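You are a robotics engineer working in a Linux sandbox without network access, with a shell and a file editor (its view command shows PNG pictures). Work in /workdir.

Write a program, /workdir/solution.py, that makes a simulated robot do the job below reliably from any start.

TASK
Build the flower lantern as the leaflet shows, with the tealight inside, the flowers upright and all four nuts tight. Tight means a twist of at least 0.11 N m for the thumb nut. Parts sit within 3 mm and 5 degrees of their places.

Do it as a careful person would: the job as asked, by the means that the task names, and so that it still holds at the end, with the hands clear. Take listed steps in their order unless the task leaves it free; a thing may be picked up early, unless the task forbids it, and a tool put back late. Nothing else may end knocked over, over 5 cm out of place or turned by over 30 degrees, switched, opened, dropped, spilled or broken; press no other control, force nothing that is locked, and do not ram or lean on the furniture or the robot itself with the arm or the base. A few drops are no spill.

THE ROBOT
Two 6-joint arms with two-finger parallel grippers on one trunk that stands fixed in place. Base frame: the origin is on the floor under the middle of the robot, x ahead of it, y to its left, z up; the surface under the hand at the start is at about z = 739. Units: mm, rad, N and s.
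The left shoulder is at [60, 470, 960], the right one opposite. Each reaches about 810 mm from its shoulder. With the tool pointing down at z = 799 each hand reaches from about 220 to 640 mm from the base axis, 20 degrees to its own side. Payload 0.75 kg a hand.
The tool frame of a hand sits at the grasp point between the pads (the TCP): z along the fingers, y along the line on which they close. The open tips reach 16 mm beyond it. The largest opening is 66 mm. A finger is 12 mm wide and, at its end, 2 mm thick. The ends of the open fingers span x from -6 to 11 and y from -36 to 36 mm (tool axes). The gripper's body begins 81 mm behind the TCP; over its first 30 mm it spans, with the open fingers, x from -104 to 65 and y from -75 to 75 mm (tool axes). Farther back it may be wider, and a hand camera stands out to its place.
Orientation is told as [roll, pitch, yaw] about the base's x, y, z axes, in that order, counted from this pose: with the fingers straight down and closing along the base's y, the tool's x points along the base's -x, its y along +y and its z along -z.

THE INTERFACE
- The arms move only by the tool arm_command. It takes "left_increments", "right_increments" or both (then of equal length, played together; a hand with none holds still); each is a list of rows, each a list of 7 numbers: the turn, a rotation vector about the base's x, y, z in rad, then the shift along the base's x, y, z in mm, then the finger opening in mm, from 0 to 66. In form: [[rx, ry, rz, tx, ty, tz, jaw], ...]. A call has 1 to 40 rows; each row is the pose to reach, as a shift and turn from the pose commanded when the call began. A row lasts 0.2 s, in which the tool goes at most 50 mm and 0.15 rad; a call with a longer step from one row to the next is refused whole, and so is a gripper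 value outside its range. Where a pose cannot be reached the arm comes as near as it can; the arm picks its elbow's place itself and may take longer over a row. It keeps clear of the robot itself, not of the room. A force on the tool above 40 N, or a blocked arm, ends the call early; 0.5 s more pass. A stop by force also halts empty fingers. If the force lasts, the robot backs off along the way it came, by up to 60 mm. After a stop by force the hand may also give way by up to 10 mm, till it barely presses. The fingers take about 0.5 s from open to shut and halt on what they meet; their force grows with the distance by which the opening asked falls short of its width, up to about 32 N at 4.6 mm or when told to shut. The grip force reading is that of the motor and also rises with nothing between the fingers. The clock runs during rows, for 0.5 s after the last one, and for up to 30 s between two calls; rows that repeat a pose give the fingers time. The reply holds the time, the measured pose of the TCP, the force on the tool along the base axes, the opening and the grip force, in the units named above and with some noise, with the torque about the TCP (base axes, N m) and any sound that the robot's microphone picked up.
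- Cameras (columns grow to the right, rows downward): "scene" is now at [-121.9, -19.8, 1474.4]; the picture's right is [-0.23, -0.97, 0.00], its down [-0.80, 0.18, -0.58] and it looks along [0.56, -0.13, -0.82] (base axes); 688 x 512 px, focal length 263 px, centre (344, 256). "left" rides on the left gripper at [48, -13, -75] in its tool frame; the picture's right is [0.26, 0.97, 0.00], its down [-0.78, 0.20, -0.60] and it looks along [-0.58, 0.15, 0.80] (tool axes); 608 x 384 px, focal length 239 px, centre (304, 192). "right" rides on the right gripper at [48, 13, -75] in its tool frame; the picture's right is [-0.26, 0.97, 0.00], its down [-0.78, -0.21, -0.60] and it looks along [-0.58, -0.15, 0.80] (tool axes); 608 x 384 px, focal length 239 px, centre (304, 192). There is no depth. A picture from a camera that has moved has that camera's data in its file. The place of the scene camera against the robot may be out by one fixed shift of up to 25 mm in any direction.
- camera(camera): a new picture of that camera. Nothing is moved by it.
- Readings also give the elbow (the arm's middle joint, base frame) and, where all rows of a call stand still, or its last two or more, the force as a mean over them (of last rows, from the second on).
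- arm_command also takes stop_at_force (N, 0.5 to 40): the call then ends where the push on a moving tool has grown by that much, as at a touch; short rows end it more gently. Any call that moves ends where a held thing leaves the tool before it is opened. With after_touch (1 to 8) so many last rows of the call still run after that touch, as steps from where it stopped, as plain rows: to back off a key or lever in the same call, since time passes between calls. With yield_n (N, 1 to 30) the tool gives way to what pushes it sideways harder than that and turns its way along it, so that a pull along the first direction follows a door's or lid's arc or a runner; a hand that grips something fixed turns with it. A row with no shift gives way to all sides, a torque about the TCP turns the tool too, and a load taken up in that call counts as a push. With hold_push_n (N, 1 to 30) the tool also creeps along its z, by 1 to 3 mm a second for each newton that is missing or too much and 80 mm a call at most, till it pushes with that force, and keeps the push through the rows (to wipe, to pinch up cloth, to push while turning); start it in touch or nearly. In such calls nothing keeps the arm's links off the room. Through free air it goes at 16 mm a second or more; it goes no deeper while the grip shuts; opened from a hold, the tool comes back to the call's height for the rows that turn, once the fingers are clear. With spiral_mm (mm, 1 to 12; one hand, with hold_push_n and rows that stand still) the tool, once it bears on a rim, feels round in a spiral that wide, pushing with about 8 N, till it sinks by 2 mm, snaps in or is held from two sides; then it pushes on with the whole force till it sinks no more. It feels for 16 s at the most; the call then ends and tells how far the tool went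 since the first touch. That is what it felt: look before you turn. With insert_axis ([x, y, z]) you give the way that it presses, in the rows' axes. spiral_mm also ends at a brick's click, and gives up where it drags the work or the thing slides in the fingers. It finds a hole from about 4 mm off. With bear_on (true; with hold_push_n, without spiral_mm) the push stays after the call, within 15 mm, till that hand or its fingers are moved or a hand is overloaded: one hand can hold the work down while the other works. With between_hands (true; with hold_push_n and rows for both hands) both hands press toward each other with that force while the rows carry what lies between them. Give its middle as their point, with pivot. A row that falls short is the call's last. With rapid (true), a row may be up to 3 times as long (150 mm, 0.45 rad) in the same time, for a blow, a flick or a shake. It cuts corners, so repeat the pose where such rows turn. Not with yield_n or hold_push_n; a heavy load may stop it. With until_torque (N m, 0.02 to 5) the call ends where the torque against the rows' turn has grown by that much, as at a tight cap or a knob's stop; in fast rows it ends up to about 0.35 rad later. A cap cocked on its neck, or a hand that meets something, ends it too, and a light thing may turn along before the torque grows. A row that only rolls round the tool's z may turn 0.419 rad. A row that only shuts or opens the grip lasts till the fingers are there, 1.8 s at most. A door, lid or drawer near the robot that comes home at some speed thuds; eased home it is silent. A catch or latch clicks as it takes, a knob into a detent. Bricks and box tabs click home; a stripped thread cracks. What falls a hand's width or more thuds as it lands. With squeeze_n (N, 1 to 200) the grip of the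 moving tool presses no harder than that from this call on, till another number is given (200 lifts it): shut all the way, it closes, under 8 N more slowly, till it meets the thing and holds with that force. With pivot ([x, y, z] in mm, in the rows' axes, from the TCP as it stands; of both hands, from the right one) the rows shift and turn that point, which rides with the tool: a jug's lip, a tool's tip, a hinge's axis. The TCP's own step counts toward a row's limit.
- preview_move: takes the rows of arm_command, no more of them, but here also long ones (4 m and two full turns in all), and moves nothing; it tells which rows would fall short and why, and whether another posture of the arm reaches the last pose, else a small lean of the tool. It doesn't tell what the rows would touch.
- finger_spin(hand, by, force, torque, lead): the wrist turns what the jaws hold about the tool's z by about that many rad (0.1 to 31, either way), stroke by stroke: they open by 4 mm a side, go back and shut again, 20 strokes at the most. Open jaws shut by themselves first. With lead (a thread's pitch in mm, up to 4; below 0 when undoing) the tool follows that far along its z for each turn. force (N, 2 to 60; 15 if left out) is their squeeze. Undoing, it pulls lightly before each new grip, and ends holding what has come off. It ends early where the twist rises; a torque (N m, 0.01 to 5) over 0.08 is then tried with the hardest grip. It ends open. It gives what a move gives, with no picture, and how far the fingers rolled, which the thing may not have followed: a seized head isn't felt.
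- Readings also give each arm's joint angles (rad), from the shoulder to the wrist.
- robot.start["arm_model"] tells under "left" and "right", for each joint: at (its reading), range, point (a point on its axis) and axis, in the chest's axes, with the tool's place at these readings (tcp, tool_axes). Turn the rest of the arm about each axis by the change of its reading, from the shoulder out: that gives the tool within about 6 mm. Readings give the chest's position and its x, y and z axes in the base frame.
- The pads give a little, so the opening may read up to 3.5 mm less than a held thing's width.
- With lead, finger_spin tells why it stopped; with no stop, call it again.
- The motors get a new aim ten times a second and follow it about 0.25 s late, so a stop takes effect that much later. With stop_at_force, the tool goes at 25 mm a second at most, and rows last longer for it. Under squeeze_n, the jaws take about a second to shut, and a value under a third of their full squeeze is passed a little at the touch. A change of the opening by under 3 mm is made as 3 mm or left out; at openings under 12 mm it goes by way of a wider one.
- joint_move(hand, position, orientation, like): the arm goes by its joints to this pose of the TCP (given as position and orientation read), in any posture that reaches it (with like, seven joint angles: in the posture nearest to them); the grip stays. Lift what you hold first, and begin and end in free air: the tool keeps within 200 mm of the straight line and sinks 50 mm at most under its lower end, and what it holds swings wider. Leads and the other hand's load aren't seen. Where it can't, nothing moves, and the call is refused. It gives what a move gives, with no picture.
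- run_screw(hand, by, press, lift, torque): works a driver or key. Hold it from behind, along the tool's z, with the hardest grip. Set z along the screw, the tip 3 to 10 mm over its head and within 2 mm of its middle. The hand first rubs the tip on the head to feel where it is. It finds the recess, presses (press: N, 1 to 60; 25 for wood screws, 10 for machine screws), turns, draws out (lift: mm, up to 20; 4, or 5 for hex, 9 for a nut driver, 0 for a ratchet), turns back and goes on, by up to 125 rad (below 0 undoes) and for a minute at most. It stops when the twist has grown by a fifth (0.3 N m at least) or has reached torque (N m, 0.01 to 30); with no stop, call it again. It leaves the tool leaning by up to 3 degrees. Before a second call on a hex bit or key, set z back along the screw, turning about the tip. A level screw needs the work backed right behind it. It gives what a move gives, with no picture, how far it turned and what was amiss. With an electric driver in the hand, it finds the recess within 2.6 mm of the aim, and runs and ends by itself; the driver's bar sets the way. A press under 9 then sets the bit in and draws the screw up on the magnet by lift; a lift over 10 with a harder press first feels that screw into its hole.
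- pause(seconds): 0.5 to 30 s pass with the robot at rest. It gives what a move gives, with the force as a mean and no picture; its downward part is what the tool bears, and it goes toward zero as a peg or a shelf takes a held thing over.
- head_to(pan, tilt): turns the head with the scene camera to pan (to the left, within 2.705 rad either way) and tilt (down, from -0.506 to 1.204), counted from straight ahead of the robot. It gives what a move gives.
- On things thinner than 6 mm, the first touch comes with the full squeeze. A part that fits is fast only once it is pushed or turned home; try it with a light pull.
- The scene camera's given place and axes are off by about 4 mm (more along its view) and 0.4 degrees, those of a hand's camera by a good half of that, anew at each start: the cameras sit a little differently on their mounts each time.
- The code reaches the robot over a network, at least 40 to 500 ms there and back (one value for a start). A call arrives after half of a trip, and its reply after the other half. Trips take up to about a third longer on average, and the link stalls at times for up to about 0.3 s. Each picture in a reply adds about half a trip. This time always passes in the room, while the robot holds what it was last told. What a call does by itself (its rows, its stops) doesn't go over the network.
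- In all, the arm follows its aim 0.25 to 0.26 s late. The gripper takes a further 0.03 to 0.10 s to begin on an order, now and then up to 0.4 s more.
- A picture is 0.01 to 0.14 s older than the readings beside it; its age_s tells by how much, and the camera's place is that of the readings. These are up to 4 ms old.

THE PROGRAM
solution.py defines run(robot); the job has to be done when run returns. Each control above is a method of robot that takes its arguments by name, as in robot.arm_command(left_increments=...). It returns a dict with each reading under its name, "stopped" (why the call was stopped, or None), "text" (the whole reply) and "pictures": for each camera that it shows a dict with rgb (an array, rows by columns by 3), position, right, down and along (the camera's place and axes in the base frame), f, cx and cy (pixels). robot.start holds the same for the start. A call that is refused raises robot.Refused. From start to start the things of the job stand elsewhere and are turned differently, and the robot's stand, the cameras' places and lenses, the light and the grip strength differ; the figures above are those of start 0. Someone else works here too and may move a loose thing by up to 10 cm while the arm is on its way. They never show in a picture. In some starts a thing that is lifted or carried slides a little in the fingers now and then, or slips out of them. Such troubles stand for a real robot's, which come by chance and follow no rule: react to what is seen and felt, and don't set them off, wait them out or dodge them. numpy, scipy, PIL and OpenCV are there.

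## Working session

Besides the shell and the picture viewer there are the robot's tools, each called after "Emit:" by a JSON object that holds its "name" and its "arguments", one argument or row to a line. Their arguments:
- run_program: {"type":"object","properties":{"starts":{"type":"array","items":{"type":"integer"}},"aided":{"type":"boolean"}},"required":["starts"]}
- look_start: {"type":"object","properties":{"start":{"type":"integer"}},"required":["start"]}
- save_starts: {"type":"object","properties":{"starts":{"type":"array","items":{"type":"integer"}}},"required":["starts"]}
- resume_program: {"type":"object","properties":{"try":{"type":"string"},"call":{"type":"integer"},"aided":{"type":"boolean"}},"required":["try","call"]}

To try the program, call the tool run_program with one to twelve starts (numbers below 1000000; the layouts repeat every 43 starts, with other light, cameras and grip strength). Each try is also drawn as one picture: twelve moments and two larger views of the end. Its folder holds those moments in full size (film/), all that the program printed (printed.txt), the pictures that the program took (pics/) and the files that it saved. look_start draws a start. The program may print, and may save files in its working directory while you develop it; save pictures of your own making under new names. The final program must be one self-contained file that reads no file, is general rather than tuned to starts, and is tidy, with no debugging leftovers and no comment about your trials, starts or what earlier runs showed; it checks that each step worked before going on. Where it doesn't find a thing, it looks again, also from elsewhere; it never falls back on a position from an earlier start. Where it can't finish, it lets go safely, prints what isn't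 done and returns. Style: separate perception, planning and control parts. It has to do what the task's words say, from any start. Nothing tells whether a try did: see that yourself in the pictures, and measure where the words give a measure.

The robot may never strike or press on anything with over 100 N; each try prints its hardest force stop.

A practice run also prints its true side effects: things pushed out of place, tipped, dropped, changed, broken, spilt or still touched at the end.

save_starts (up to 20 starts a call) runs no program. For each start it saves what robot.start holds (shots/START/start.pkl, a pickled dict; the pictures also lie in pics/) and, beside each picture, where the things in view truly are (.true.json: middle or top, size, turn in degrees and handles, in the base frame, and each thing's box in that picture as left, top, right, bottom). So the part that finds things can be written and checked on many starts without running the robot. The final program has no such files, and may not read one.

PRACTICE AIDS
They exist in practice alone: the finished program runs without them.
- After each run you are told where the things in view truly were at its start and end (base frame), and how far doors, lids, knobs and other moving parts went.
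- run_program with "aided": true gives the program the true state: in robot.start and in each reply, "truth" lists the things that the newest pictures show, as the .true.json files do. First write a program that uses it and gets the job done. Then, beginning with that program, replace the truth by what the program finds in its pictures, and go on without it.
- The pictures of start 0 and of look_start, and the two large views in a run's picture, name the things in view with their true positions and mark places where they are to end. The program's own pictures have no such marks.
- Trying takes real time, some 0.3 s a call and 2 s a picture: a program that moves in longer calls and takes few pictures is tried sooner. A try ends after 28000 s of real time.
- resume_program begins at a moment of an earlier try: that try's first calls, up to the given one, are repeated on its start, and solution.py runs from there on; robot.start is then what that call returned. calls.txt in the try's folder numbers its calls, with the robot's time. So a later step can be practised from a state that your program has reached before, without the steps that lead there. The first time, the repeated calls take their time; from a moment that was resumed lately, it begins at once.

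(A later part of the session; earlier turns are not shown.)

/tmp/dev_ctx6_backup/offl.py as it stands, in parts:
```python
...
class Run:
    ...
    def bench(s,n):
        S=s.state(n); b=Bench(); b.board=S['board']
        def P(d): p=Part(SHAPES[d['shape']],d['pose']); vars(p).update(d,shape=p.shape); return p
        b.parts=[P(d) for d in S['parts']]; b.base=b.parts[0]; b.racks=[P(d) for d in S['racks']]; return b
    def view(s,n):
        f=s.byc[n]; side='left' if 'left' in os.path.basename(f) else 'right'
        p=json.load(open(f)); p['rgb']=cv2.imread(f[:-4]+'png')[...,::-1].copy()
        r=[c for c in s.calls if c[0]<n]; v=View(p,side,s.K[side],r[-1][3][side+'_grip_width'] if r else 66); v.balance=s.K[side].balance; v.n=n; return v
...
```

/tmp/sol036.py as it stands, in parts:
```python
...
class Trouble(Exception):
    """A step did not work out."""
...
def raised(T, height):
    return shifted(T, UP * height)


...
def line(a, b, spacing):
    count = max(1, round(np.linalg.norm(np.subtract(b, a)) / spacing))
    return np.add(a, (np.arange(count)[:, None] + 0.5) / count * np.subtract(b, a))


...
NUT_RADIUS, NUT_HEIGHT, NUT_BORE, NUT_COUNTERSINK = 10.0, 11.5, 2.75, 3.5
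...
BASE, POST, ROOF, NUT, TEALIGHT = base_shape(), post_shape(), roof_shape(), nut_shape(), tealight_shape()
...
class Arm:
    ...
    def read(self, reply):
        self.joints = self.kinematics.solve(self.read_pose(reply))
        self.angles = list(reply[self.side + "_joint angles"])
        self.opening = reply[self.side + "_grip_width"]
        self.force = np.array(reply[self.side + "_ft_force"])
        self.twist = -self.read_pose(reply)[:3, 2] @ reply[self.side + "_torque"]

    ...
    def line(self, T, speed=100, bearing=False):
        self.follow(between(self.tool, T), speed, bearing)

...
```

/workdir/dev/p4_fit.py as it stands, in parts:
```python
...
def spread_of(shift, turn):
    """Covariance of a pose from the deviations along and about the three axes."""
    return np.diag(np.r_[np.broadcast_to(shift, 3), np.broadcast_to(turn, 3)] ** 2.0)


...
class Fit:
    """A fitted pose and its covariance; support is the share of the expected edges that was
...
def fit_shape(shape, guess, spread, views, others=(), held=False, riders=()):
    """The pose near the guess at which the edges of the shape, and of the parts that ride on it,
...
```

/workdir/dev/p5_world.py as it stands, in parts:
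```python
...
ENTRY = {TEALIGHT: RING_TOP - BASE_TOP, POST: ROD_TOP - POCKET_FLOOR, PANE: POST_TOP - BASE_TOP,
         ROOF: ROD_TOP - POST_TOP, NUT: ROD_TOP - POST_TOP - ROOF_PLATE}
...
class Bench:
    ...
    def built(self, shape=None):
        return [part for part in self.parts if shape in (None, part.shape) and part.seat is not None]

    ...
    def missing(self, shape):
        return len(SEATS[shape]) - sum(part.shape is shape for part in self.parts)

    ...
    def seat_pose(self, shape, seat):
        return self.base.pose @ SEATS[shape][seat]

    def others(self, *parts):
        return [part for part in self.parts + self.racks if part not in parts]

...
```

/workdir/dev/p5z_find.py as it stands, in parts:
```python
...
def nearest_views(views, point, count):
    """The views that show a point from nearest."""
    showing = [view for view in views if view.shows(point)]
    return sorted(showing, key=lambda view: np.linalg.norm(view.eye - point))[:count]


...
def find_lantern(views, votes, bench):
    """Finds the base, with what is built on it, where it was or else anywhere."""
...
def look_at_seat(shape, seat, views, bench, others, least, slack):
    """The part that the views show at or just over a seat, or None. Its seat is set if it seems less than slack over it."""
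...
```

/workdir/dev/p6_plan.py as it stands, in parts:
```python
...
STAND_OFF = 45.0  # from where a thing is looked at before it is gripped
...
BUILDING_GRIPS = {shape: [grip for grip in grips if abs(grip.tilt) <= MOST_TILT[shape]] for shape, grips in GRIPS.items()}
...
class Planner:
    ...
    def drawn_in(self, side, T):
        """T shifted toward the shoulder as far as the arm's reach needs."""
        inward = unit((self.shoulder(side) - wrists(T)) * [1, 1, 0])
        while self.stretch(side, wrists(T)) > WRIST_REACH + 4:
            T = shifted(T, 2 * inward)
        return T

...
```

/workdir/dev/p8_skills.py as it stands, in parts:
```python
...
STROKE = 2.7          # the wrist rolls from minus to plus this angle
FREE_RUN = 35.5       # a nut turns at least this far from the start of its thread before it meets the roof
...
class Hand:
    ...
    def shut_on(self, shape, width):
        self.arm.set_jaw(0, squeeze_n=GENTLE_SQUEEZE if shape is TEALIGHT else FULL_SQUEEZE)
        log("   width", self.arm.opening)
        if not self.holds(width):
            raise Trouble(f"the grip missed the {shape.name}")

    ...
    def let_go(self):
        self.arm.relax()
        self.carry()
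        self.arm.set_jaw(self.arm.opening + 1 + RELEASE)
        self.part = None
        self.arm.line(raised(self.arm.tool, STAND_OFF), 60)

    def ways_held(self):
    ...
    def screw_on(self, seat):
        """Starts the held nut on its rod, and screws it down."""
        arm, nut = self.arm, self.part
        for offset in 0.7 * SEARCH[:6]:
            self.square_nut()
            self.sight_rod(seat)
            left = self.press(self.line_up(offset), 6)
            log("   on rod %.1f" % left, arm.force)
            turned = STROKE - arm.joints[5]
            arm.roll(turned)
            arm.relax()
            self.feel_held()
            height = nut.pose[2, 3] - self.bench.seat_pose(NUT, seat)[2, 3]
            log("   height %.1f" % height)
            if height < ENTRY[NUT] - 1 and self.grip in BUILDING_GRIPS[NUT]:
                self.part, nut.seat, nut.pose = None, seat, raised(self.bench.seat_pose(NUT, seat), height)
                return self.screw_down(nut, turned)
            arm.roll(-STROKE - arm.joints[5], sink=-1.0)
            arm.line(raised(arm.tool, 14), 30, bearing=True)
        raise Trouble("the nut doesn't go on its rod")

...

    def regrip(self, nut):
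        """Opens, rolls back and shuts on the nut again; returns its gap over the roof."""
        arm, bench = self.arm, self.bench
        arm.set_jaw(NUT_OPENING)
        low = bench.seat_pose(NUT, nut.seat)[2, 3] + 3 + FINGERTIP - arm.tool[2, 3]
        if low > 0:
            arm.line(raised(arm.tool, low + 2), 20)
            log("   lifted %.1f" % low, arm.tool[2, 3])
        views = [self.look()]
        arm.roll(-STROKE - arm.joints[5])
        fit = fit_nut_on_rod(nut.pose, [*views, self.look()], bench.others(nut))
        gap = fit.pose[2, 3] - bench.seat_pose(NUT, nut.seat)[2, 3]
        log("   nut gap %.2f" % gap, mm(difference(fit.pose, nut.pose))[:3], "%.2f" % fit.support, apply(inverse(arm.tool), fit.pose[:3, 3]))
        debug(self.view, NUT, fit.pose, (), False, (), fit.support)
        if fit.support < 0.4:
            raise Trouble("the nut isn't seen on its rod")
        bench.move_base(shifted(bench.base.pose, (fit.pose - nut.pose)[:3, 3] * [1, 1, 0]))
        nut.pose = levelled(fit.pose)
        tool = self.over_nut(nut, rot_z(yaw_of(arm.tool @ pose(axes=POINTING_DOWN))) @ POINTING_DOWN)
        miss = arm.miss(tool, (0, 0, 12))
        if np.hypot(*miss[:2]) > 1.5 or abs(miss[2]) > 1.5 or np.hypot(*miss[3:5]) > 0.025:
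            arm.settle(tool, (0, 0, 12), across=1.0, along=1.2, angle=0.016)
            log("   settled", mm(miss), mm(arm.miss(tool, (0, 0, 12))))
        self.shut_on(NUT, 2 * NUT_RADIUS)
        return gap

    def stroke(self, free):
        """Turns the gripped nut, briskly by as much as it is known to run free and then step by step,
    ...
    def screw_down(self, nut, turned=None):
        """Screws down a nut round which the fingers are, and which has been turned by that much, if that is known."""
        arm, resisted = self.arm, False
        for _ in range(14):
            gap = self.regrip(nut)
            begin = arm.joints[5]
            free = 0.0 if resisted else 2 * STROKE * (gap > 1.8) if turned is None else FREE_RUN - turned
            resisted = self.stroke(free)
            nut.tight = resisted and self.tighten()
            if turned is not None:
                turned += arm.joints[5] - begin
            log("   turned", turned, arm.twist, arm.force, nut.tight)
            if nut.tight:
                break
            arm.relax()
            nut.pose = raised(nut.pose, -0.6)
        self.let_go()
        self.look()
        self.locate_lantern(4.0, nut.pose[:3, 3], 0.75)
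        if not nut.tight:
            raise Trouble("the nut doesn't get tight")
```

```bash
cd /workdir; sed -n '128,239p' dev/p5z_find.py
```

```text
def fit_loose(shape, poses, views, bench):
    """The best fit of a loose part, from some poses at one place."""
    near, best = nearest_views(views, apply(poses[0], shape.middle), 6), Fit(poses[0], None)
    for T in poses:
        lean = 0.03 if shape is PANE else 0.004 if shape.turns and tilt_of(T) < 0.1 else 0.1
        spread = spread_of([2.5, 2.5, 0.7 if shape.turns else 2], [lean, lean, 0.2 if shape is POST else 0.08])
        fit = fit_shape(shape, T, carried(spread, T[:3, 3] - apply(T, shape.middle)), near, bench.others())
        if shape is PANE and fit.support > 0.45:
            fit = max(fit, fit_racked(fit.pose, 2.0, near, bench.others()), key=lambda fit: fit.support)
        if fit.seen > 150 and fit.support > best.support + 0.02:
            best = fit
        if best.support > (0.75 if shape is NUT else 0.6) and tilt_of(best.pose) < 0.15 and bench.beyond_edge(best.pose[:3, 3]) < -3:
            break
    return best


def accept(shape, fit, bench, least):
    """Adds a fitted part to the bench if it is well supported, rests on something and is a new one."""
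    part = Part(shape, fit.pose)
    log("  ", shape.name, "0.00", txt(fit.pose @ pose(shape.middle)), "%.2f %d" % (fit.support, fit.seen))
    if (fit.support > least and bench.missing(shape) and bench.bears(part)
            and all(np.linalg.norm(part.middle - other.middle) > 16 for other in bench.parts)):
        bench.parts.append(part)


def find_parts(shape, views, votes, bench, fallen):
    """Adds to the bench the missing parts of a shape that the views show."""
    count, doubtful = bench.missing(shape) + 4, []
    for score, poses in flat_guesses(shape, votes, bench, count, fallen) if shape.turns else round_guesses(shape, votes, bench, count):
        if bench.missing(shape) and score > 0.1:
            doubtful.append(fit_loose(shape, poses, views, bench))
            accept(shape, doubtful[-1], bench, 0.72)
    for fit in sorted(doubtful, key=lambda fit: -fit.support) if bench.missing(shape) else ():
        on_leaflet = shape.turns and bench.beyond_edge(fit.pose[:3, 3]) > 25  # where its drawings pass for parts
        accept(shape, fit, bench, 0.65 if on_leaflet else 0.45 if shape is NUT else 0.48)


def swung(T, pivot, most):
    """T, and T turned ever farther about an upright axis through the pivot."""
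    angles = sorted(0.12 * np.arange(-int(most / 0.12), int(most / 0.12) + 1), key=abs)
    return [standing(*pivot, angle) @ pose(-np.array(pivot)) @ T for angle in angles]


def fit_lantern(guesses, spread, views, bench, *ignored):
    """The best fit of the base with what is built on it; the first good one ends the search."""
    best, others, riders = Fit(None, None), bench.others(*bench.lantern(), *ignored), bench.riders()
    for T in guesses:
        near = views if len(views) < 3 else nearest_views(views, apply(T, BASE.middle), 5)
        fit = fit_shape(BASE, levelled(T), spread, near, others, riders=riders)
        log("   lantern", txt(fit.pose), mm(difference(fit.pose, bench.base.pose)), "%.2f %d" % (fit.support, fit.seen))
        if best.pose is None or fit.support > best.support + 0.02:
            best = fit
        if best.support > (0.58 if bench.built(ROOF) else 0.68):
            break
    return best


def find_lantern(views, votes, bench):
    """Finds the base, with what is built on it, where it was or else anywhere."""
    last = bench.base.pose
    mark, height = (ROOF, POST_TOP) if bench.built(ROOF) else (BASE, 0)
    attitudes = [(rot_z(yaw), bench.level + height) for yaw in np.arange(0, np.pi / 2, 0.1)]
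    guesses = [raised(T, -height) @ turn for _, T in votes.candidates(mark, attitudes, 2)
               for turn in sorted(symmetries(BASE), key=lambda turn: abs(wrap(yaw_of(T @ turn) - yaw_of(last))))]
    symmetric = all(len(bench.built(shape)) in (0, len(SEATS[shape])) for shape in SEATS)
    best = fit_lantern([last, *guesses[::4 if symmetric else 1]], spread_of([4, 4, 0.7], [0.003, 0.003, 0.08]), views, bench)
    if best.support < 0.42:
        raise Trouble("the lantern's base was not found")
    bench.move_base(best.pose)


def look_at_seat(shape, seat, views, bench, others, least, slack):
    """The part that the views show at or just over a seat, or None. Its seat is set if it seems less than slack over it."""
    best, lean = Fit(None, None), 0.04 if shape is TEALIGHT else 0.01
    for height in (0, 5):
        guess = raised(bench.seat_pose(shape, seat), height)
        fit = fit_shape(shape, guess, spread_of([0.7, 0.7, 2], [lean, lean, 0.1 if shape is POST else 0.01]), views, others)
        if fit.support > best.support + 0.05:
            best = fit
    if best.support < least:
        return None
    part, off = Part(shape, best.pose), difference(best.pose, bench.seat_pose(shape, seat))
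    log("   at seat", shape.name, seat, mm(off), "%.2f %d" % (best.support, best.seen))
    if shape is NUT and off[2] < ENTRY[NUT] or off[2] < slack and tilt_of(best.pose) < 0.03 * slack:
        part.seat, part.pose = seat, raised(bench.seat_pose(shape, seat), off[2] * (shape is NUT))
    return part


def take_stock(views, bench, in_hands, first):
    """Finds anew where the lantern and all the loose parts are: where they were, in the lantern, or elsewhere."""
    middle = bench.board[:3, 3]
    votes = Votes(views, middle - [200, 420, 9], middle + [240, 420, 150 if bench.built(ROOF) else 90], 4.0)
    known = [part for part in bench.loose() if part not in (bench.base, *in_hands)]
    bench.parts = [part for part in bench.lantern() if part.shape is not NUT or part.tight] + in_hands
    find_lantern(views, votes, bench)
    for part in known:
        accept(part.shape, fit_loose(part.shape, [part.pose], views, bench), bench, 0.66)
    shape = bench.due()
    for seat in bench.open_seats(shape) if shape and not first else ():
        if bench.missing(shape):
            near = nearest_views(views, bench.seat_pose(shape, seat)[:3, 3], 6)
            bench.parts += filter(None, [look_at_seat(shape, seat, near, bench, bench.others(), 0.6, 2.8)])
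    for shape in (ROOF, POST, PANE, NUT, TEALIGHT):
        if bench.missing(shape):
            for part in bench.parts:
                votes.forget(part)
            find_parts(shape, views, votes, bench, fallen=not first)
    for pane in bench.loose(PANE) if first else ():
        if all(np.linalg.norm(pane.middle - rack.middle) > 50 for rack in bench.racks):
            bench.racks.append(Part(RACK, standing(*pane.pose[:2, 3], bench.level, yaw_of(pane.pose))))
```

```bash
cd /workdir; grep -n -B9 "TROUBLE" runs/039_start238/log.txt | grep -v "   nut 0\|step q6" | cut -c1-150 | head -44; grep -B8 "TROUBLE" runs/039_start90/log.txt | cut -c1-130;  for r in runs/039_*; do n=$(awk '/BUILD roof/{f=1} /BUILD nut|SHIFT nut|DRAG/{if(f)exit} f&&/   in /{c++} END{print c+0}' $r/log.txt); echo -n "${r#runs/039_}:$n "; done
```

```text
623- 742  967    locate nut (525.9 -297.1 748.0 yaw 4.3 tilt 88.8) [ -0.7   0.2   0.   -6.6  76.5 -46.3] 0.75 282
624- 742  967         true [538.0, -297.0, 751.0] -84.0 90 mine-true [-6.4  0.4 -2.9]
625- 747  972    at grip [-0.4 -0.5  0.6 -1.4 -8.5 -0.2]
626- 748  973    width 17.3
627- 749  973    gripped [ 0.2  0.6 -1.   1.1 -0.1  5.9] 0.85 165
628- 751  975    held [ 0.2 -0.6 -0.7 -1.3  0.9 -7.9] 0.85 162
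629- 751  975         true [538.0, -297.0, 775.0] -85.0 90 mine-true [-7.3 -0.4 -0.9]
630- 751  975    reversal -0.69
631- 752  978       STOP stopped in row 5 (right hand): the held thing left the tool; the commanded pose is now the measured one
632: 753  978 TROUBLE <run_path>.Trouble: the right arm was stopped: stopped in row 5 (right hand): the held thing left the tool; the commanded pose i
--
638- 815 1069    locate nut (542.2 -294.6 738.9 yaw 0.0 tilt 0.0) [-1.2  0.9 -0.3 23.8 36.1  0.2] 0.79 321
639- 815 1069         true [549.0, -295.0, 748.0] -108.0 180 mine-true [-6.8  0.4 -3.3]
640- 818 1073    at grip [-0.  -0.   0.4  1.6 -0.9 -7.8]
641- 819 1074    width 17.3
642- 820 1074    gripped [-0.1  0.   0.2 -0.9  1.5 -0.1] 0.70 171
643- 822 1076    held [ 0.2 -0.  -0.5  0.9  0.8  0.1] 0.71 171
644- 822 1076         true [549.0, -295.0, 772.0] -110.0 179 mine-true [-6.7  0.7 -2.5]
645- 822 1076    reversal 0.47
646- 823 1083       STOP stopped in row 32 (right hand): the held thing left the tool; the commanded pose is now the measured one
647: 824 1084 TROUBLE <run_path>.Trouble: the right arm was stopped: stopped in row 32 (right hand): the held thing left the tool; the commanded pose 
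--
651- 884 1163 sites 0.0 [(296, 21)]
652- 884 1163 BUILD nut (231.0 -320.3 747.8 yaw -0.0 tilt 3.3) seat 2 right 0
653- 886 1173    locate nut (231.0 -320.6 747.8 yaw -0.0 tilt 0.0) [ -0.   -0.3   0.  -45.4 -33.7  -0. ] 0.77 318
654- 886 1173         true [238.0, -321.0, 756.0] 69.0 180 mine-true [-7.   0.4 -2.4]
655- 889 1176    at grip [-0.1  0.2 -0.1 -1.4 -3.8  0.4]
656- 890 1177    width 18.4
657- 891 1177    gripped [-0.7  0.   0.3 -0.2  7.2  0.5] 0.85 189
658- 893 1179    held [ 0.6 -0.  10.7  0.2  0.8 -0. ] 0.82 84
659- 893 1179         true [237.0, -321.0, 756.0] 65.0 180 mine-true [-6.  -0.3 11.6]
660: 893 1179 TROUBLE <run_path>.Trouble: the nut isn't seen between the fingers ['work', 'step', 'step', 'take', 'feel_held']
--
676- 964 1274         true [239.0, -321.0, 783.0] 65.0 180 mine-true [-6.1 -0.  -2.8]
677- 966 1277    put -2.6 [-4.9 -3.4 25.5]
678- 968 1279       STOP stopped in row 1 (right hand): the force on the tool passed its limit at 43 N (the readings are from after the stop); the com
679- 971 1281    locate nut (232.7 -319.7 758.0 yaw -48.6 tilt 166.4) [  -0.3    0.    -1.3  -97.9 -216.5   15.4] 0.91 288
680- 971 1281         true [239.0, -320.0, 756.0] 65.0 180 mine-true [-5.1 -0.2 -3.6]
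681- 971 1281 sites 3.0 [(297, 22)]
682- 971 1281 SHIFT nut (232.7 -319.7 758.0 yaw -48.6 tilt 166.4) -> (323.7 -244.8 748.5 yaw -0.1 tilt 0.0) right 150 46.3
683- 973 1295    locate nut (235.2 -317.8 757.8 yaw -68.6 tilt 166.4) [  2.5   1.9  -0.2 -34.3  18.8 -20.7] 0.08 312
684- 973 1295         true [264.0, -297.0, 756.0] 61.0 180 mine-true [-27.7 -21.5  -3.8]
685: 973 1295 TROUBLE <run_path>.Trouble: the nut is not where it was ['work', 'step', 'step', 'shift', 'take', 'grasp', 'locate']
 816 1082    above [ 1.5  0.1  5.   8.3 -3.9  0.9] [-3.5 -2.7  3.5] [-0.61 -0.28 17.4 ]
 818 1083    held [ 0.7  0.1 -0.5  1.1 -0.7  0.1] 0.77 183
 818 1083         true [384.0, -124.0, 885.0] -166.0 1 mine-true [ 2.2 -4.1 -3.6]
 820 1086    above [-0.2  0.2  1.5  5.   0.1 -1. ] [0.5 0.4 0.1] [ 0.11 -0.18 16.94]
 821 1087    on rod -2.9 [ 1.4  2.2 11.2]
 824 1092    held [  -1.9   -0.2   -2.    -0.1 -298.6    0.1] 0.68 165
 824 1092         true [380.0, -125.0, 870.0] -129.0 19 mine-true [ 2.5 -3.8 -4.6]
 824 1092    height 3.3
 826 1097 TROUBLE <run_path>.Trouble: the nut has tipped between the fingers ['work', 'step', 'step', 'build', 'screw_on', 'square
start101:1 start120:1 start130:2 start139:1 start164:1 start238:1 start61:1 start64:1 start69:1 start73:1 start90:2 start92:1 
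```

```bash
cd /workdir; export OMP_NUM_THREADS=1 OPENBLAS_NUM_THREADS=1; cat runs/03[689]_*/log.txt | awk '/   height/{h=$NF; f=1} f&&/nut gap/{print h, $5; f=0} /   tip /{f=0}' | sort -n | head -8 | tr '\n' ';'; echo; cat runs/03[689]_*/log.txt | awk '/   height/{h=$NF; f=1} f&&/nut gap/{print $5, h; f=0} /   tip /{f=0}' | sort -n | head -8 | tr '\n' ';'; echo
cat > /tmp/e6.py <<'E'
from dev.sub import sub
sub('p8_skills.py',"if height < ENTRY[NUT] - 1 and self.grip in BUILDING_GRIPS[NUT]:","if 1.5 < height < ENTRY[NUT] - 1 and self.grip in BUILDING_GRIPS[NUT]:  # neither beside the rod nor on top of it")
sub('p8_skills.py','''            gap = self.regrip(nut)
            begin = arm.joints[5]
            free = 0.0 if resisted else 2 * STROKE * (gap > 1.8) if turned is None else FREE_RUN - turned
            resisted = self.stroke(free)
''','''            self.regrip(nut, 1.5 if turned is not None and turned < 3 * STROKE else -np.inf)
            begin = arm.joints[5]
            resisted = self.stroke(0.0 if resisted or turned is None else FREE_RUN - turned)
''')
sub('p8_skills.py','''    def regrip(self, nut):
        """Opens, rolls back and shuts on the nut again; returns its gap over the roof."""
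''','''    def regrip(self, nut, least_gap):
        """Opens, rolls back, sees that the nut is on its rod, that far over the roof, and shuts on it again."""
''')
sub('p8_skills.py','''        if fit.support < 0.4:
            raise Trouble("the nut isn't seen on its rod")
''','''        if fit.support < 0.4 or gap < least_gap:
            raise Trouble("the nut isn't seen on its rod")
''')
sub('p8_skills.py','''        self.shut_on(NUT, 2 * NUT_RADIUS)
        return gap
''','''        self.shut_on(NUT, 2 * NUT_RADIUS)
''')
sub('p8_skills.py',"        self.arm.line(raised(self.arm.tool, STAND_OFF), 60)\n","        self.arm.line(self.planner.drawn_in(self.side, raised(self.arm.tool, STAND_OFF)), 60)\n")
sub('p5z_find.py','''    find_lantern(views, votes, bench)
    for part in known:
''','''    find_lantern(views, votes, bench)
    nuts = bench.built(NUT)
    if any(look_at_seat(NUT, nut.seat, views, bench, bench.others(nut), 0.4, 0) is None for nut in nuts):
        bench.parts = [part for part in bench.parts if part not in nuts]  # the lantern has swung round
    for part in known:
''')
sub('p5z_find.py','''        if bench.missing(shape):
            near = nearest_views(views, bench.seat_pose(shape, seat)[:3, 3], 6)
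            bench.parts += filter(None, [look_at_seat(shape, seat, near, bench, bench.others(), 0.6, 2.8)])
''','''        if bench.missing(shape):
            bench.parts += filter(None, [look_at_seat(shape, seat, views, bench, bench.others(), 0.6, 2.8)])
''')
sub('p5z_find.py','''    best, lean = Fit(None, None), 0.04 if shape is TEALIGHT else 0.01
''','''    best, lean = Fit(None, None), 0.04 if shape is TEALIGHT else 0.01
    near = views if len(views) < 3 else nearest_views(views, bench.seat_pose(shape, seat)[:3, 3], 6)
''')
sub('p5z_find.py',"0.1 if shape is POST else 0.01]), views, others)","0.1 if shape is POST else 0.01]), near, others)")
E
PYTHONPATH=$PYTHONPATH:/workdir python3 /tmp/e6.py; grep -n "def nearest_views" -A8 dev/p*.py
cat > /tmp/gh.py <<'E'
exec(open('/workdir/dev/offl.py').read())
def log(*a): pass
for run,calls in (('039_start139',(697,823,1069,1156)),('039_start238',(815,884,955)),('039_start90',(886,))):
    R=Run(run)
    for c in calls:
        k=min(s for s in R.states if s>=c-3); b=R.bench(k); V=[R.view(n) for n in [n for n in R.cams if n<=k][-26:]]
        out=[]
        for seat in range(4):
            g=b.seat_pose(NUT,seat); nut=[n for n in b.built(NUT) if n.seat==seat]
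            s=max(fit_shape(NUT,raised(g,h),spread_of([.7,.7,2],.01),nearest_views(V,g[:3,3],6),b.others(*nut)).support for h in (0,5))
            out.append('%s%.2f'%('T' if nut and nut[0].tight else 'n' if nut else '-',s))
        print(run,c,k,out,flush=True)
E
python3 /tmp/gh.py
```

```text
0.8 0.14;0.9 6.24;1.0 4.33;1.8 -1.38;2.7 5.46;2.8 2.91;2.9 4.94;3.0 4.38;
-1.38 1.8;0.14 0.8;2.91 2.8;3.58 5.2;3.61 3.5;3.69 3.1;3.83 3.3;4.03 3.8;
dev/p5z_find.py:124:def nearest_views(views, point, count):
dev/p5z_find.py-125-    """The views that show a point from nearest."""
dev/p5z_find.py-126-    showing = [view for view in views if view.shows(point)]
dev/p5z_find.py-127-    return sorted(showing, key=lambda view: np.linalg.norm(view.eye - point))[:count]
dev/p5z_find.py-128-
dev/p5z_find.py-129-
dev/p5z_find.py-130-def fit_loose(shape, poses, views, bench):
dev/p5z_find.py-131-    """The best fit of a loose part, from some poses at one place."""
dev/p5z_find.py-132-    near, best = nearest_views(views, apply(poses[0], shape.middle), 6), Fit(poses[0], None)
039_start139 697 697 ['T0.50', '-0.10', '-0.05', '-0.06']
039_start139 823 823 ['T0.72', '-0.10', '-0.07', 'n0.67']
039_start139 1069 1069 ['T0.08', 'n0.62', '-0.54', 'T0.08']
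039_start139 1156 1156 ['T0.66', 'T0.85', '-0.07', 'T0.08']
039_start238 815 813 ['T0.89', 'T0.72', '-0.07', 'T0.76']
039_start238 884 884 ['T0.87', 'T0.83', '-0.09', 'T0.81']
039_start238 955 954 ['T0.80', 'T0.76', '-0.11', 'T0.81']
039_start90 886 885 ['T0.67', 'T0.67', '-0.06', '-0.06']
```

```bash
cd /workdir; export OMP_NUM_THREADS=1 OPENBLAS_NUM_THREADS=1; cat > /tmp/e7.py <<'E'
from dev.sub import sub
sub('p8_skills.py',"if 1.5 < height < ENTRY[NUT] - 1 and self.grip in BUILDING_GRIPS[NUT]:  # neither beside the rod nor on top of it","if height < ENTRY[NUT] - 1 and self.grip in BUILDING_GRIPS[NUT]:")
sub('p8_skills.py','''            self.regrip(nut, 1.5 if turned is not None and turned < 3 * STROKE else -np.inf)
''','''            just_started = turned is not None and turned < 3 * STROKE
            self.regrip(nut, 1.5 if just_started else -np.inf)  # lower, it would lie beside the rod
''')
sub('p5z_find.py',"bench.others(nut), 0.4, 0)","bench.others(nut), 0.3, 0)")
sub('p5z_find.py',"bench.others(), 0.6, 2.8)","bench.others(), 0.4 if shape is NUT else 0.6, 2.8)")
E
PYTHONPATH=$PYTHONPATH:/workdir python3 /tmp/e7.py; cat dev/build.py; python3 dev/build.py final; python3 -m pyflakes solution.py 2>&1 | head; grep -n "log(\|debug(\|log_trouble\|txt(\|mm(" solution.py | head; awk 'length>150' solution.py | wc -l; sed -n 1,60p solution.py
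```

```text
# build.py final | dev [resume=RUN:CALL] [stop=EXPR] [extra=FILE]
import glob,sys,re,os
src=''.join(open(f).read() for f in sorted(glob.glob('/workdir/dev/p[0-9]*.py')))
opt=dict(a.split('=',1) for a in sys.argv[2:])
if sys.argv[1]=='final':
    src=''.join(l for l in src.splitlines(True) if not re.match(r'\s*(log|debug|log_trouble)\(',l))
else:
    resume,call=None,0
    if 'resume' in opt:
        run,call=opt['resume'].split(':'); call=int(call); resume='/workdir/runs/%s/state/%04d.pkl'%(run,call); assert os.path.exists(resume),os.listdir(os.path.dirname(resume))
    src+='\nRESUME=%r; CALL0=%d\nSTOP=lambda B: %s\n'%(resume,call,opt.get('stop','False'))+open('/workdir/dev/hooks.py').read()
    if 'extra' in opt: src+=open(opt['extra']).read()
compile(src,'solution.py','exec'); open('/workdir/solution.py','w').write(src); print(len(src.splitlines()),'lines')
2512 lines
python3.13: No module named pyflakes
463:        return np.log(r / g), np.log(g / b), (r + g + b) / 3
928:        tints = np.diff(np.log(pixels * gains), axis=1)
1
"""Builds the flower lantern of the leaflet: tealight, posts, panes, roof and thumb nuts.

Lengths are in mm, angles in rad, poses are 4 x 4 matrices in the robot's base frame.
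"""
import copy
import functools
import itertools

import cv2
import numpy as np
from scipy.sparse.csgraph import dijkstra
from scipy.spatial import ConvexHull, KDTree
from scipy.spatial.transform import Rotation

# ======================================================================================
# Geometry
# ======================================================================================

UP = np.array([0.0, 0.0, 1.0])
SIDES = {"left": 1, "right": -1}


class Trouble(Exception):
    """A step did not work out."""


def rot(vector):
    return Rotation.from_rotvec(vector).as_matrix()


def rotvec(matrix):
    return Rotation.from_matrix(matrix).as_rotvec()


def rot_x(a):
    c, s = np.cos(a), np.sin(a)
    return np.array([[1, 0, 0], [0, c, -s], [0, s, c]])


def rot_y(a):
    c, s = np.cos(a), np.sin(a)
    return np.array([[c, 0, s], [0, 1, 0], [-s, 0, c]])


def rot_z(a):
    c, s = np.cos(a), np.sin(a)
    return np.array([[c, -s, 0], [s, c, 0], [0, 0, 1]])


def pose(position=(0, 0, 0), axes=None):
    T = np.eye(4)
    T[:3, 3] = position
    if axes is not None:
        T[:3, :3] = axes
    return T


def inverse(T):
    return pose(-T[:3, :3].T @ T[:3, 3], T[:3, :3].T)
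```

```bash
cd /workdir; cat > dev/lint.py <<'E'
import ast,builtins,collections
src=open('/workdir/solution.py').read(); tree=ast.parse(src)
loads=collections.Counter(n.id for n in ast.walk(tree) if isinstance(n,ast.Name) and isinstance(n.ctx,ast.Load))
attrs=collections.Counter(n.attr for n in ast.walk(tree) if isinstance(n,ast.Attribute) and isinstance(n.ctx,ast.Load))
top=set()
for n in tree.body:
    names=[n.name] if isinstance(n,(ast.FunctionDef,ast.ClassDef)) else [a.asname or a.name for a in n.names] if isinstance(n,(ast.Import,ast.ImportFrom)) else [x.id for x in ast.walk(n) if isinstance(x,ast.Name) and isinstance(x.ctx,ast.Store)]
    top|=set(names)
    for k in names:
        if not loads[k] and k!='run': print('unused top',k)
for c in ast.walk(tree):
    if isinstance(c,ast.ClassDef):
        for m in c.body:
            if isinstance(m,ast.FunctionDef) and not m.name.startswith('__') and not attrs[m.name]: print('unused method',c.name,m.name)
    if isinstance(c,ast.Attribute) and isinstance(c.ctx,ast.Store) and not attrs[c.attr]: print('unused attr',c.attr,c.lineno)
    if isinstance(c,ast.FunctionDef):
        st={x.id for x in ast.walk(c) if isinstance(x,ast.Name) and isinstance(x.ctx,ast.Store)}|{a.arg for x in ast.walk(c) if isinstance(x,ast.arguments) for a in x.args+x.kwonlyargs+[y for y in (x.vararg,x.kwarg) if y]}
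        ld={x.id for x in ast.walk(c) if isinstance(x,ast.Name) and isinstance(x.ctx,ast.Load)}
        for k in st-ld-{'_','self'}: print('unused local',c.name,k)
for c in tree.body:
    if isinstance(c,(ast.FunctionDef,ast.ClassDef)):
        st={x.id for x in ast.walk(c) if isinstance(x,ast.Name) and isinstance(x.ctx,ast.Store)}|{x.arg for x in ast.walk(c) if isinstance(x,ast.arg)}|{x.name for x in ast.walk(c) if isinstance(x,(ast.FunctionDef,ast.ExceptHandler))}
        for x in ast.walk(c):
            if isinstance(x,ast.Name) and isinstance(x.ctx,ast.Load) and x.id not in st|top|set(dir(builtins)): print('UNDEFINED',x.id,x.lineno)
E
python3 dev/lint.py; awk 'length>140{print FILENAME":"NR": "length}' solution.py | wc -l; grep -n "#" solution.py | grep -v "# ====\|^[0-9]*:# [A-Z][a-z]*: \|# ----" | cut -c1-170
```

```text
unused local match total
unused local step_costs row
unused local screw_on left
unused attr spread 612
10
16:# Geometry
134:    # Spread of the errors: joint offsets, sag of the joints, shift and turn of the camera in its own axes.
143:        self.stand = np.eye(4)  # the robot's frame in one that is truly level
203:# The shapes of the kit's parts and of the gripper
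237:        self.turns = turns          # how many turns about z leave it the same; 0 for a round thing
239:        self.edges = np.zeros((0, 13))  # point, direction, the normals of the two faces, colour
394:# Cuts through a finger: z, the two ends in x, and its inner and outer face from the pad's plane.
592:HUE_STRESSED = 2 * np.eye(3) - np.ones((3, 3)) / 3  # so that shadows count for less
802:# What is known of the bench
809:# Where the parts belong, in the base's frame, in the leaflet's order.
817:# How far above its seat a part first meets what guides it there.
846:        self.board = pose((450, 0, TABLE + BOARD_SIZE[2]))  # the middle of its top, until it is found
974:        if part.shape is BASE:  # with all the space under the roof
1077:        on_leaflet = shape.turns and bench.beyond_edge(fit.pose[:3, 3]) > 25  # where its drawings pass for parts
1140:        bench.parts = [part for part in bench.parts if part not in nuts]  # the lantern has swung round
1161:HAND_BLOCKS = (box((-25, 25), (-75, 75), (-100, -73)),     # the fingers' rail
1162:               box((40, 65), (-33, 33), (-115, -72)),      # the camera
1163:               box((-110, 65), (-28, 28), (-140, -93)),    # the brackets
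1164:               box((-35, 35), (-35, 35), (-240, -100)))    # the wrist
1168:DECK_FRONT, DECK_TOP = 194.0, 836.0  # the platform on which the arms stand, with a margin
1169:STAND_OFF = 45.0  # from where a thing is looked at before it is gripped
1171:RELEASE = 10.0    # by how much the fingers open to let go
1172:BASE_GYRATION = 50.0   # the radius at which the board's friction on the base acts
1173:TIPPING_HEIGHT = 100.0  # pulled above it, the lantern tips unless the pads face the way that it goes
1320:        sunk = min(0, self.bench.height_over_ground(part.skin).min())  # the two cameras don't quite agree on heights
1329:        if tilt_of(released) > 1:  # laid crosswise, so that the wrist can roll to either of its ends
1490:    SHIFT_COST = 3.0        # of moving the lantern or another part
1491:    OUT_OF_REACH = 70.0     # the cost of a seat that has to be filled with the lantern elsewhere
1492:    PASSING, STANDING = 16.0, 45.0  # the room that it needs from loose parts
1504:        self.margin = 7.0 * self.shifts.any(1)  # a move doesn't end exactly where it should
1637:    # A joint rests at its command plus its sag, give or take its friction; both grow with the weight's lever.
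1646:        self.bias = np.zeros(6)    # what the commands need besides, learnt on the way
1647:        self.balance = np.ones(3)  # the camera's white balance
1650:        self.order = self.read_pose(robot.start)  # the commanded pose
1733:            if before[3:] @ step[3:] < -1:  # past half a turn
1809:# From where the left hand surveys the bench (x, y, z, roll, pitch, yaw); the right one mirrors it.
1815:# The aim is off by these shifts in turn, where a part doesn't go in at once.
1817:STROKE = 2.7          # the wrist rolls from minus to plus this angle
1818:FREE_RUN = 35.5       # a nut turns at least this far from the start of its thread before it meets the roof
1820:GENTLE_SQUEEZE, FULL_SQUEEZE = 12.0, 200.0  # in N; the tealight's shell is thin
1821:TIGHT = 0.19          # the twist, in N m, to which the nuts are tightened; the wrist's friction is part of it
1829:        self.part = self.grip = self.held = None  # what it holds, how, and at which pose in the tool's frame
1830:        self.goal = None                          # the pose, in the base's frame, at which that is to sit
2039:            sink = np.clip(sink + rise - 0.4, 1, 3 if may_tip else 8)  # the pull makes the soft arm ride up
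2136:            if self.part.shape is ROOF and left > 1:  # the rods are higher than they seemed
2302:            self.regrip(nut, 1.5 if just_started else -np.inf)  # lower, it would lie beside the rod
2320:# The job
2334:        self.surveys = self.drags = 0  # the drags since a part was last built in
2335:        self.early_views = []  # kept until the arms are calibrated
```

```bash
cd /workdir; sed -n 92,199p dev/p1_basics.py; cat dev/p3_calib.py
```

```text
def wrap(angle, period=2 * np.pi):
    return (angle + period / 2) % period - period / 2


def yaw_of(T):
    return np.arctan2(T[1, 0] - T[0, 1], T[0, 0] + T[1, 1])


def tilt_of(T):
    return np.arccos(np.clip(T[2, 2], -1, 1))


def standing(x, y, z, yaw=0.0):
    return pose((x, y, z), rot_z(yaw))


def levelled(T):
    return standing(*T[:3, 3], yaw_of(T))


def turn_between(a, b):
    """The shortest rotation that takes direction a to direction b."""
    axis = np.cross(a, b)
    return rot(unit(axis) * np.arctan2(np.linalg.norm(axis), a @ b))


POINTING_DOWN = np.diag([-1.0, 1.0, -1.0])


def tool_axes(roll, pitch, yaw):
    return rot_z(yaw) @ rot_y(pitch) @ rot_x(roll) @ POINTING_DOWN


class Kinematics:
    """One arm's linkage, and how its true posture and camera differ from the readings."""

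    UPPER_ARM = np.array([59.55, 0.0, 300.0])
    FOREARM = 300.0
    HAND = 199.7
    WRIST_TO_TOOL = np.array([[0, 0, 1.0], [0, 1, 0], [-1, 0, 0]])
    # Spread of the errors: joint offsets, sag of the joints, shift and turn of the camera in its own axes.
    ERROR_SPREAD = np.array([0.02, 0.01, 0.01, 0.05, 0.04, 0.05,
                             1e-5, 0.003, 0.003, 0.005, 0.003, 1e-5,
                             1.4, 1.4, 4.0, 0.004, 0.004, 0.004])

    def __init__(self, shoulder, mount):
        self.shoulder = np.asarray(shoulder, float)
        self.mount = mount
        self.errors = np.zeros(len(self.ERROR_SPREAD))
        self.stand = np.eye(4)  # the robot's frame in one that is truly level

    def links(self, q):
        """Elbow, wrist, the six joint axes and the tool's pose."""
        R = rot_z(q[0]) @ rot_y(q[1])
        elbow = self.shoulder + R @ self.UPPER_ARM
        fore = R @ rot_y(q[2] - np.pi / 2)
        wrist = elbow + fore[:, 0] * self.FOREARM
        hand = fore @ rot_x(q[3]) @ rot_y(q[4])
        axes = np.array([UP, R[:, 1], R[:, 1], fore[:, 0], hand[:, 1], hand[:, 0]])
        return elbow, wrist, axes, pose(wrist + hand[:, 0] * self.HAND, hand @ rot_x(q[5]) @ self.WRIST_TO_TOOL)

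    def forward(self, q):
        return self.links(q)[3]

    def jacobian(self, q, point=None):
        elbow, wrist, axes, T = self.links(q)
        pivots = np.array([self.shoulder, self.shoulder, elbow, wrist, wrist, wrist])
        return np.vstack([np.cross(axes, (T[:3, 3] if point is None else point) - pivots).T, axes.T])

    def solve(self, T):
        """Joint angles with the elbow up, or None beyond the arm's reach."""
        w = T[:3, 3] - T[:3, 2] * self.HAND - self.shoulder
        out, distance, upper = np.hypot(w[0], w[1]), np.linalg.norm(w), np.linalg.norm(self.UPPER_ARM)
        cosine = (upper ** 2 + distance ** 2 - self.FOREARM ** 2) / (2 * upper * distance)
        if abs(cosine) > 1:
            return None
        lean = np.arctan2(out, w[2]) - np.arccos(cosine)
        fore = np.arctan2(out - upper * np.sin(lean), w[2] - upper * np.cos(lean))
        waist, shoulder = np.arctan2(w[1], w[0]), lean - np.arctan2(self.UPPER_ARM[0], self.UPPER_ARM[2])
        W = (rot_z(waist) @ rot_y(fore - np.pi / 2)).T @ T[:3, :3] @ self.WRIST_TO_TOOL.T
        return np.array([waist, shoulder, fore - shoulder, np.arctan2(W[1, 0], -W[2, 0]),
                         np.arccos(np.clip(W[0, 0], -1, 1)), np.arctan2(W[0, 1], W[0, 2])])

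    def weight_arms(self, q):
        """Lever of the hand's weight about each joint, in forearm lengths."""
        T = self.forward(q)
        return -self.jacobian(q, T[:3, 3] - 130 * T[:3, 2])[2] / self.FOREARM

    def deviation(self, q, errors=None):
        """True minus read joint angles."""
        errors = self.errors if errors is None else errors
        return errors[:6] + errors[6:12] * self.weight_arms(q)

    def camera_in_tool(self, errors=None):
        return self.mount @ moved(np.eye(4), (self.errors if errors is None else errors)[12:])

    def true_tool(self, q, errors=None):
        return self.stand @ self.forward(q + self.deviation(q, errors))

    def true_camera(self, q, errors=None):
        return self.true_tool(q, errors) @ self.camera_in_tool(errors)

    def reading_for(self, T):
        """The joint readings at which the tool truly is at T, or None."""
        q = self.solve(inverse(self.stand) @ T)
        return None if q is None else q - self.deviation(q - self.errors[:6])


# ======================================================================================
# Perception: pictures and self-calibration
# ======================================================================================

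def camera_pose(picture):
    u, _, vt = np.linalg.svd(np.array([picture["right"], picture["down"], picture["along"]], float).T)
    return pose(picture["position"], u @ vt)


class View:
    """A picture of a hand's camera, with the arm's posture when it was taken."""

    def __init__(self, picture, side, kinematics, opening):
        self.rgb = np.asarray(picture["rgb"], np.uint8)
        self.f = picture["f"]
        self.centre = np.array([picture["cx"], picture["cy"]]) - 0.5
        self.side, self.kinematics, self.opening = side, kinematics, opening
        self.joints = kinematics.solve(camera_pose(picture) @ inverse(kinematics.mount))
        self.balance = np.ones(3)
        self.locate()

    def locate(self):
        self.tool = self.kinematics.true_tool(self.joints)
        self.camera = self.tool @ self.kinematics.camera_in_tool()
        self.eye = self.camera[:3, 3]

    def moved_to(self, tool):
        """The view's geometry with the tool at another pose."""
        view = copy.copy(self)
        view.free, view.tool, view.camera = self.free, tool, tool @ self.kinematics.camera_in_tool()
        view.eye = view.camera[:3, 3]
        return view

    def project(self, points):
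        """Pixels of points, and how far they lie along the view."""
        local = (points - self.eye) @ self.camera[:3, :3]
        depth = local[..., 2]
        return local[..., :2] / np.maximum(depth, 1.0)[..., None] * self.f + self.centre, depth

    def shows(self, point):
        pixel, depth = self.project(point)
        return depth > 40 and sample(self.free, pixel[None, None], cv2.INTER_NEAREST)[0, 0] > 0

    def rays(self, pixels):
        flat = (np.asarray(pixels, float) - self.centre) / self.f
        return unit(np.concatenate([flat, np.ones(flat.shape[:-1] + (1,))], -1) @ self.camera[:3, :3].T)

    def uncovered(self, *loads, margin=5):
        """The pixels that the hand's own fingers and loads, points in its frame, leave free."""
        mask = np.ones(self.rgb.shape[:2], np.uint8)
        for points in (finger_corners(self.opening, -1), finger_corners(self.opening, 1), *loads):
            pixels, depth = self.project(apply(self.tool, points))
            cv2.fillConvexPoly(mask, cv2.convexHull(pixels[depth > 8].round().astype(np.int32)), 0)
        return cv2.erode(mask, np.ones((2 * margin + 1,) * 2), borderValue=0)

    def tints(self):
        """Logarithms of red over green and of green over blue, and the brightness."""
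        r, g, b = (cv2.GaussianBlur(self.rgb, (0, 0), 0.6).astype(np.float32) * self.balance + 4).transpose(2, 0, 1)
        return np.log(r / g), np.log(g / b), (r + g + b) / 3

    def colours(self):
        """How well each pixel fits each of COLOURS, from 0 to 255."""
        warm, yellow, bright = self.tints()
        red = warm - 0.55 * yellow
        above = lambda value, level, soft: np.clip(0.5 + (value - level) / soft, 0, 1)
        white = above(-np.hypot(warm, yellow), -0.2, 0.1) * above(bright, 70, 40)
        amid_white = cv2.morphologyEx(white, cv2.MORPH_CLOSE, cv2.getStructuringElement(cv2.MORPH_ELLIPSE, (17, 17)))
        maps = (above(red, 0.10, 0.08) * above(yellow, 0.03, 0.08) * above(-bright, -175, 30),
                np.maximum(above(red, 0.09, 0.08), above(-yellow, -0.2, 0.1) * above(bright, 190, 30)),
                above(red, 0.10, 0.08),
                np.maximum(above(yellow, 0.80, 0.20), above(yellow, 0.24, 0.10) * above(bright, 212, 20)) * above(-red, 0.04, 0.10),
                white,
                above(-abs(red), -0.09, 0.06) * above(-abs(yellow - 0.47), -0.24, 0.08) * above(bright, 60, 20),
                above(yellow, 0.35, 0.2) * above(warm, 0.2, 0.1) * amid_white,
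                np.ones_like(red))
        return (255 * np.array(maps)).astype(np.uint8)

    def free(self):
        return self.uncovered()


def feature_tracks(views, masks):
    """Points of the room that several views show: lists of (view's index, pixel)."""
    sift = cv2.SIFT_create(1500, contrastThreshold=0.012, enable_precise_upscale=True)
    pixels, descriptors = [], []
    for view, mask in zip(views, masks):
        keys, d = sift.detectAndCompute(cv2.cvtColor(view.rgb, cv2.COLOR_RGB2GRAY), mask.astype(np.uint8))
        pixels.append(np.array([k.pt for k in keys]).reshape(-1, 2))
        descriptors.append(None if len(keys) < 10 else np.sqrt(d / d.sum(1, keepdims=True)))
    parent = {}

    def root(a):
        while parent.setdefault(a, a) != a:
            a = parent[a]
        return a

    for i, j in itertools.combinations(range(len(views)), 2):
        if descriptors[i] is None or descriptors[j] is None:
            continue
        likeness = descriptors[i] @ descriptors[j].T
        rows = np.arange(len(likeness))
        best, second = np.argpartition(-likeness, 1, axis=1)[:, :2].T
        distinct = 1 - likeness[rows, best] < 0.6 * (1 - likeness[rows, second])
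        a = rows[distinct & (likeness.argmax(0)[best] == rows)]
        if len(a) < 12:
            continue
        flat = [(pixels[k][n] - views[k].centre) / views[k].f for k, n in ((i, a), (j, best[a]))]
        _, agree = cv2.findEssentialMat(*flat, np.eye(3), cv2.RANSAC, 0.995, 0.9 / views[i].f, 300)
        if agree is not None and agree.sum() >= 11:
            for n in a[agree[:, 0] > 0]:
                parent[root((i, n))] = root((j, best[n]))
    groups = {}
    for key in list(parent):
        groups.setdefault(root(key), []).append(key)
    return [[(i, pixels[i][n]) for i, n in group] for group in groups.values()
            if len({i for i, _ in group}) == len(group)]


def triangulate(eyes, rays):
    across = np.eye(3) - rays[:, :, None] * rays[:, None, :]
    return np.linalg.solve(across.sum(0) + 1e-9 * np.eye(3), np.einsum("nij,nj->i", across, eyes))


def calibrate(views, masks):
    """Finds both arms' errors by bundle adjustment. Returns the points of the room that it used."""
    arms = {view.side: view.kinematics for view in views}
    size = len(Kinematics.ERROR_SPREAD)
    first = {side: size * k for k, side in enumerate(arms)}
    points, seen = [], []
    for track in feature_tracks(views, masks):
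        eyes = np.array([views[i].eye for i, _ in track])
        rays = np.array([views[i].rays(pixel) for i, pixel in track])
        point = triangulate(eyes, rays)
        if ((rays @ rays.T).min() < np.cos(0.12) and np.linalg.norm(point - eyes, axis=1).min() > 100
                and (unit(point - eyes) * rays).sum(1).min() > np.cos(0.15)):
            seen += [(i, len(points), *((pixel - views[i].centre) / views[i].f)) for i, pixel in track]
            points.append(point)
    if len(points) < 60:
        raise Trouble("too few features to calibrate the arms")
    points, seen = np.array(points), np.array(seen)
    of_view, of_point, measured = seen[:, 0].astype(int), seen[:, 1].astype(int), seen[:, 2:]
    firmness = np.tile(Kinematics.ERROR_SPREAD, len(arms)) ** -2.0
    for step in range(30):
        slopes = np.zeros((len(views), 6, len(firmness)))
        for view, slope in zip(views, slopes):
            view.locate()
            for k, nudge in enumerate(1e-5 * np.eye(size)):
                nudged = view.kinematics.true_camera(view.joints, view.kinematics.errors + nudge)
                slope[:, first[view.side] + k] = difference(nudged, view.camera) / 1e-5
        cameras = np.array([view.camera for view in views])[of_view]
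        lever = points[of_point] - cameras[:, :3, 3]
        local = np.einsum("nji,nj->ni", cameras[:, :3, :3], lever)
        depth = np.maximum(local[:, 2:], 20.0)
        miss = (local[:, :2] / depth - measured) * views[0].f
        by_local = np.concatenate([np.tile(np.eye(2), (len(miss), 1, 1)), -(local[:, :2] / depth)[..., None]], 2)
        by_point = by_local * (views[0].f / depth)[..., None] @ cameras[:, :3, :3].transpose(0, 2, 1)
        by_error = np.concatenate([-by_point, np.cross(by_point, lever[:, None])], 2) @ slopes[of_view]
        distance = np.linalg.norm(miss, axis=1)
        weight = 1 / (1 + (distance / max(0.6, 12 * 0.8 ** step)) ** 2) / 0.4 ** 2
        own = np.tile(np.eye(3) / 200.0 ** 2, (len(points), 1, 1))
        mixed, pull = np.zeros((len(points), len(firmness), 3)), np.zeros((len(points), 3))
        np.add.at(own, of_point, np.einsum("n,nki,nkj->nij", weight, by_point, by_point))
        np.add.at(mixed, of_point, np.einsum("n,nki,nkj->nij", weight, by_error, by_point))
        np.add.at(pull, of_point, -np.einsum("n,nki,nk->ni", weight, by_point, miss))
        flat, flat_weight = by_error.reshape(-1, len(firmness)), np.repeat(weight, 2)
        errors = np.concatenate([arm.errors for arm in arms.values()])
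        own = np.linalg.inv(own)
        carried = mixed @ own
        change = np.linalg.solve(
            flat.T * flat_weight @ flat + np.diag(firmness) - np.einsum("pik,pjk->ij", carried, mixed, optimize=True),
            -flat.T @ (flat_weight * miss.ravel()) - firmness * errors - np.einsum("pik,pk->i", carried, pull))
        points += np.einsum("pij,pj->pi", own, pull - change @ mixed)
        for side, arm in arms.items():
            arm.errors = arm.errors + change[first[side]:first[side] + size]
    for view in views:
        view.locate()
    if np.median(distance) > 1.0:
        raise Trouble("the arms could not be calibrated")
    return points[np.bincount(of_point, distance < 1.0) >= 3]
```

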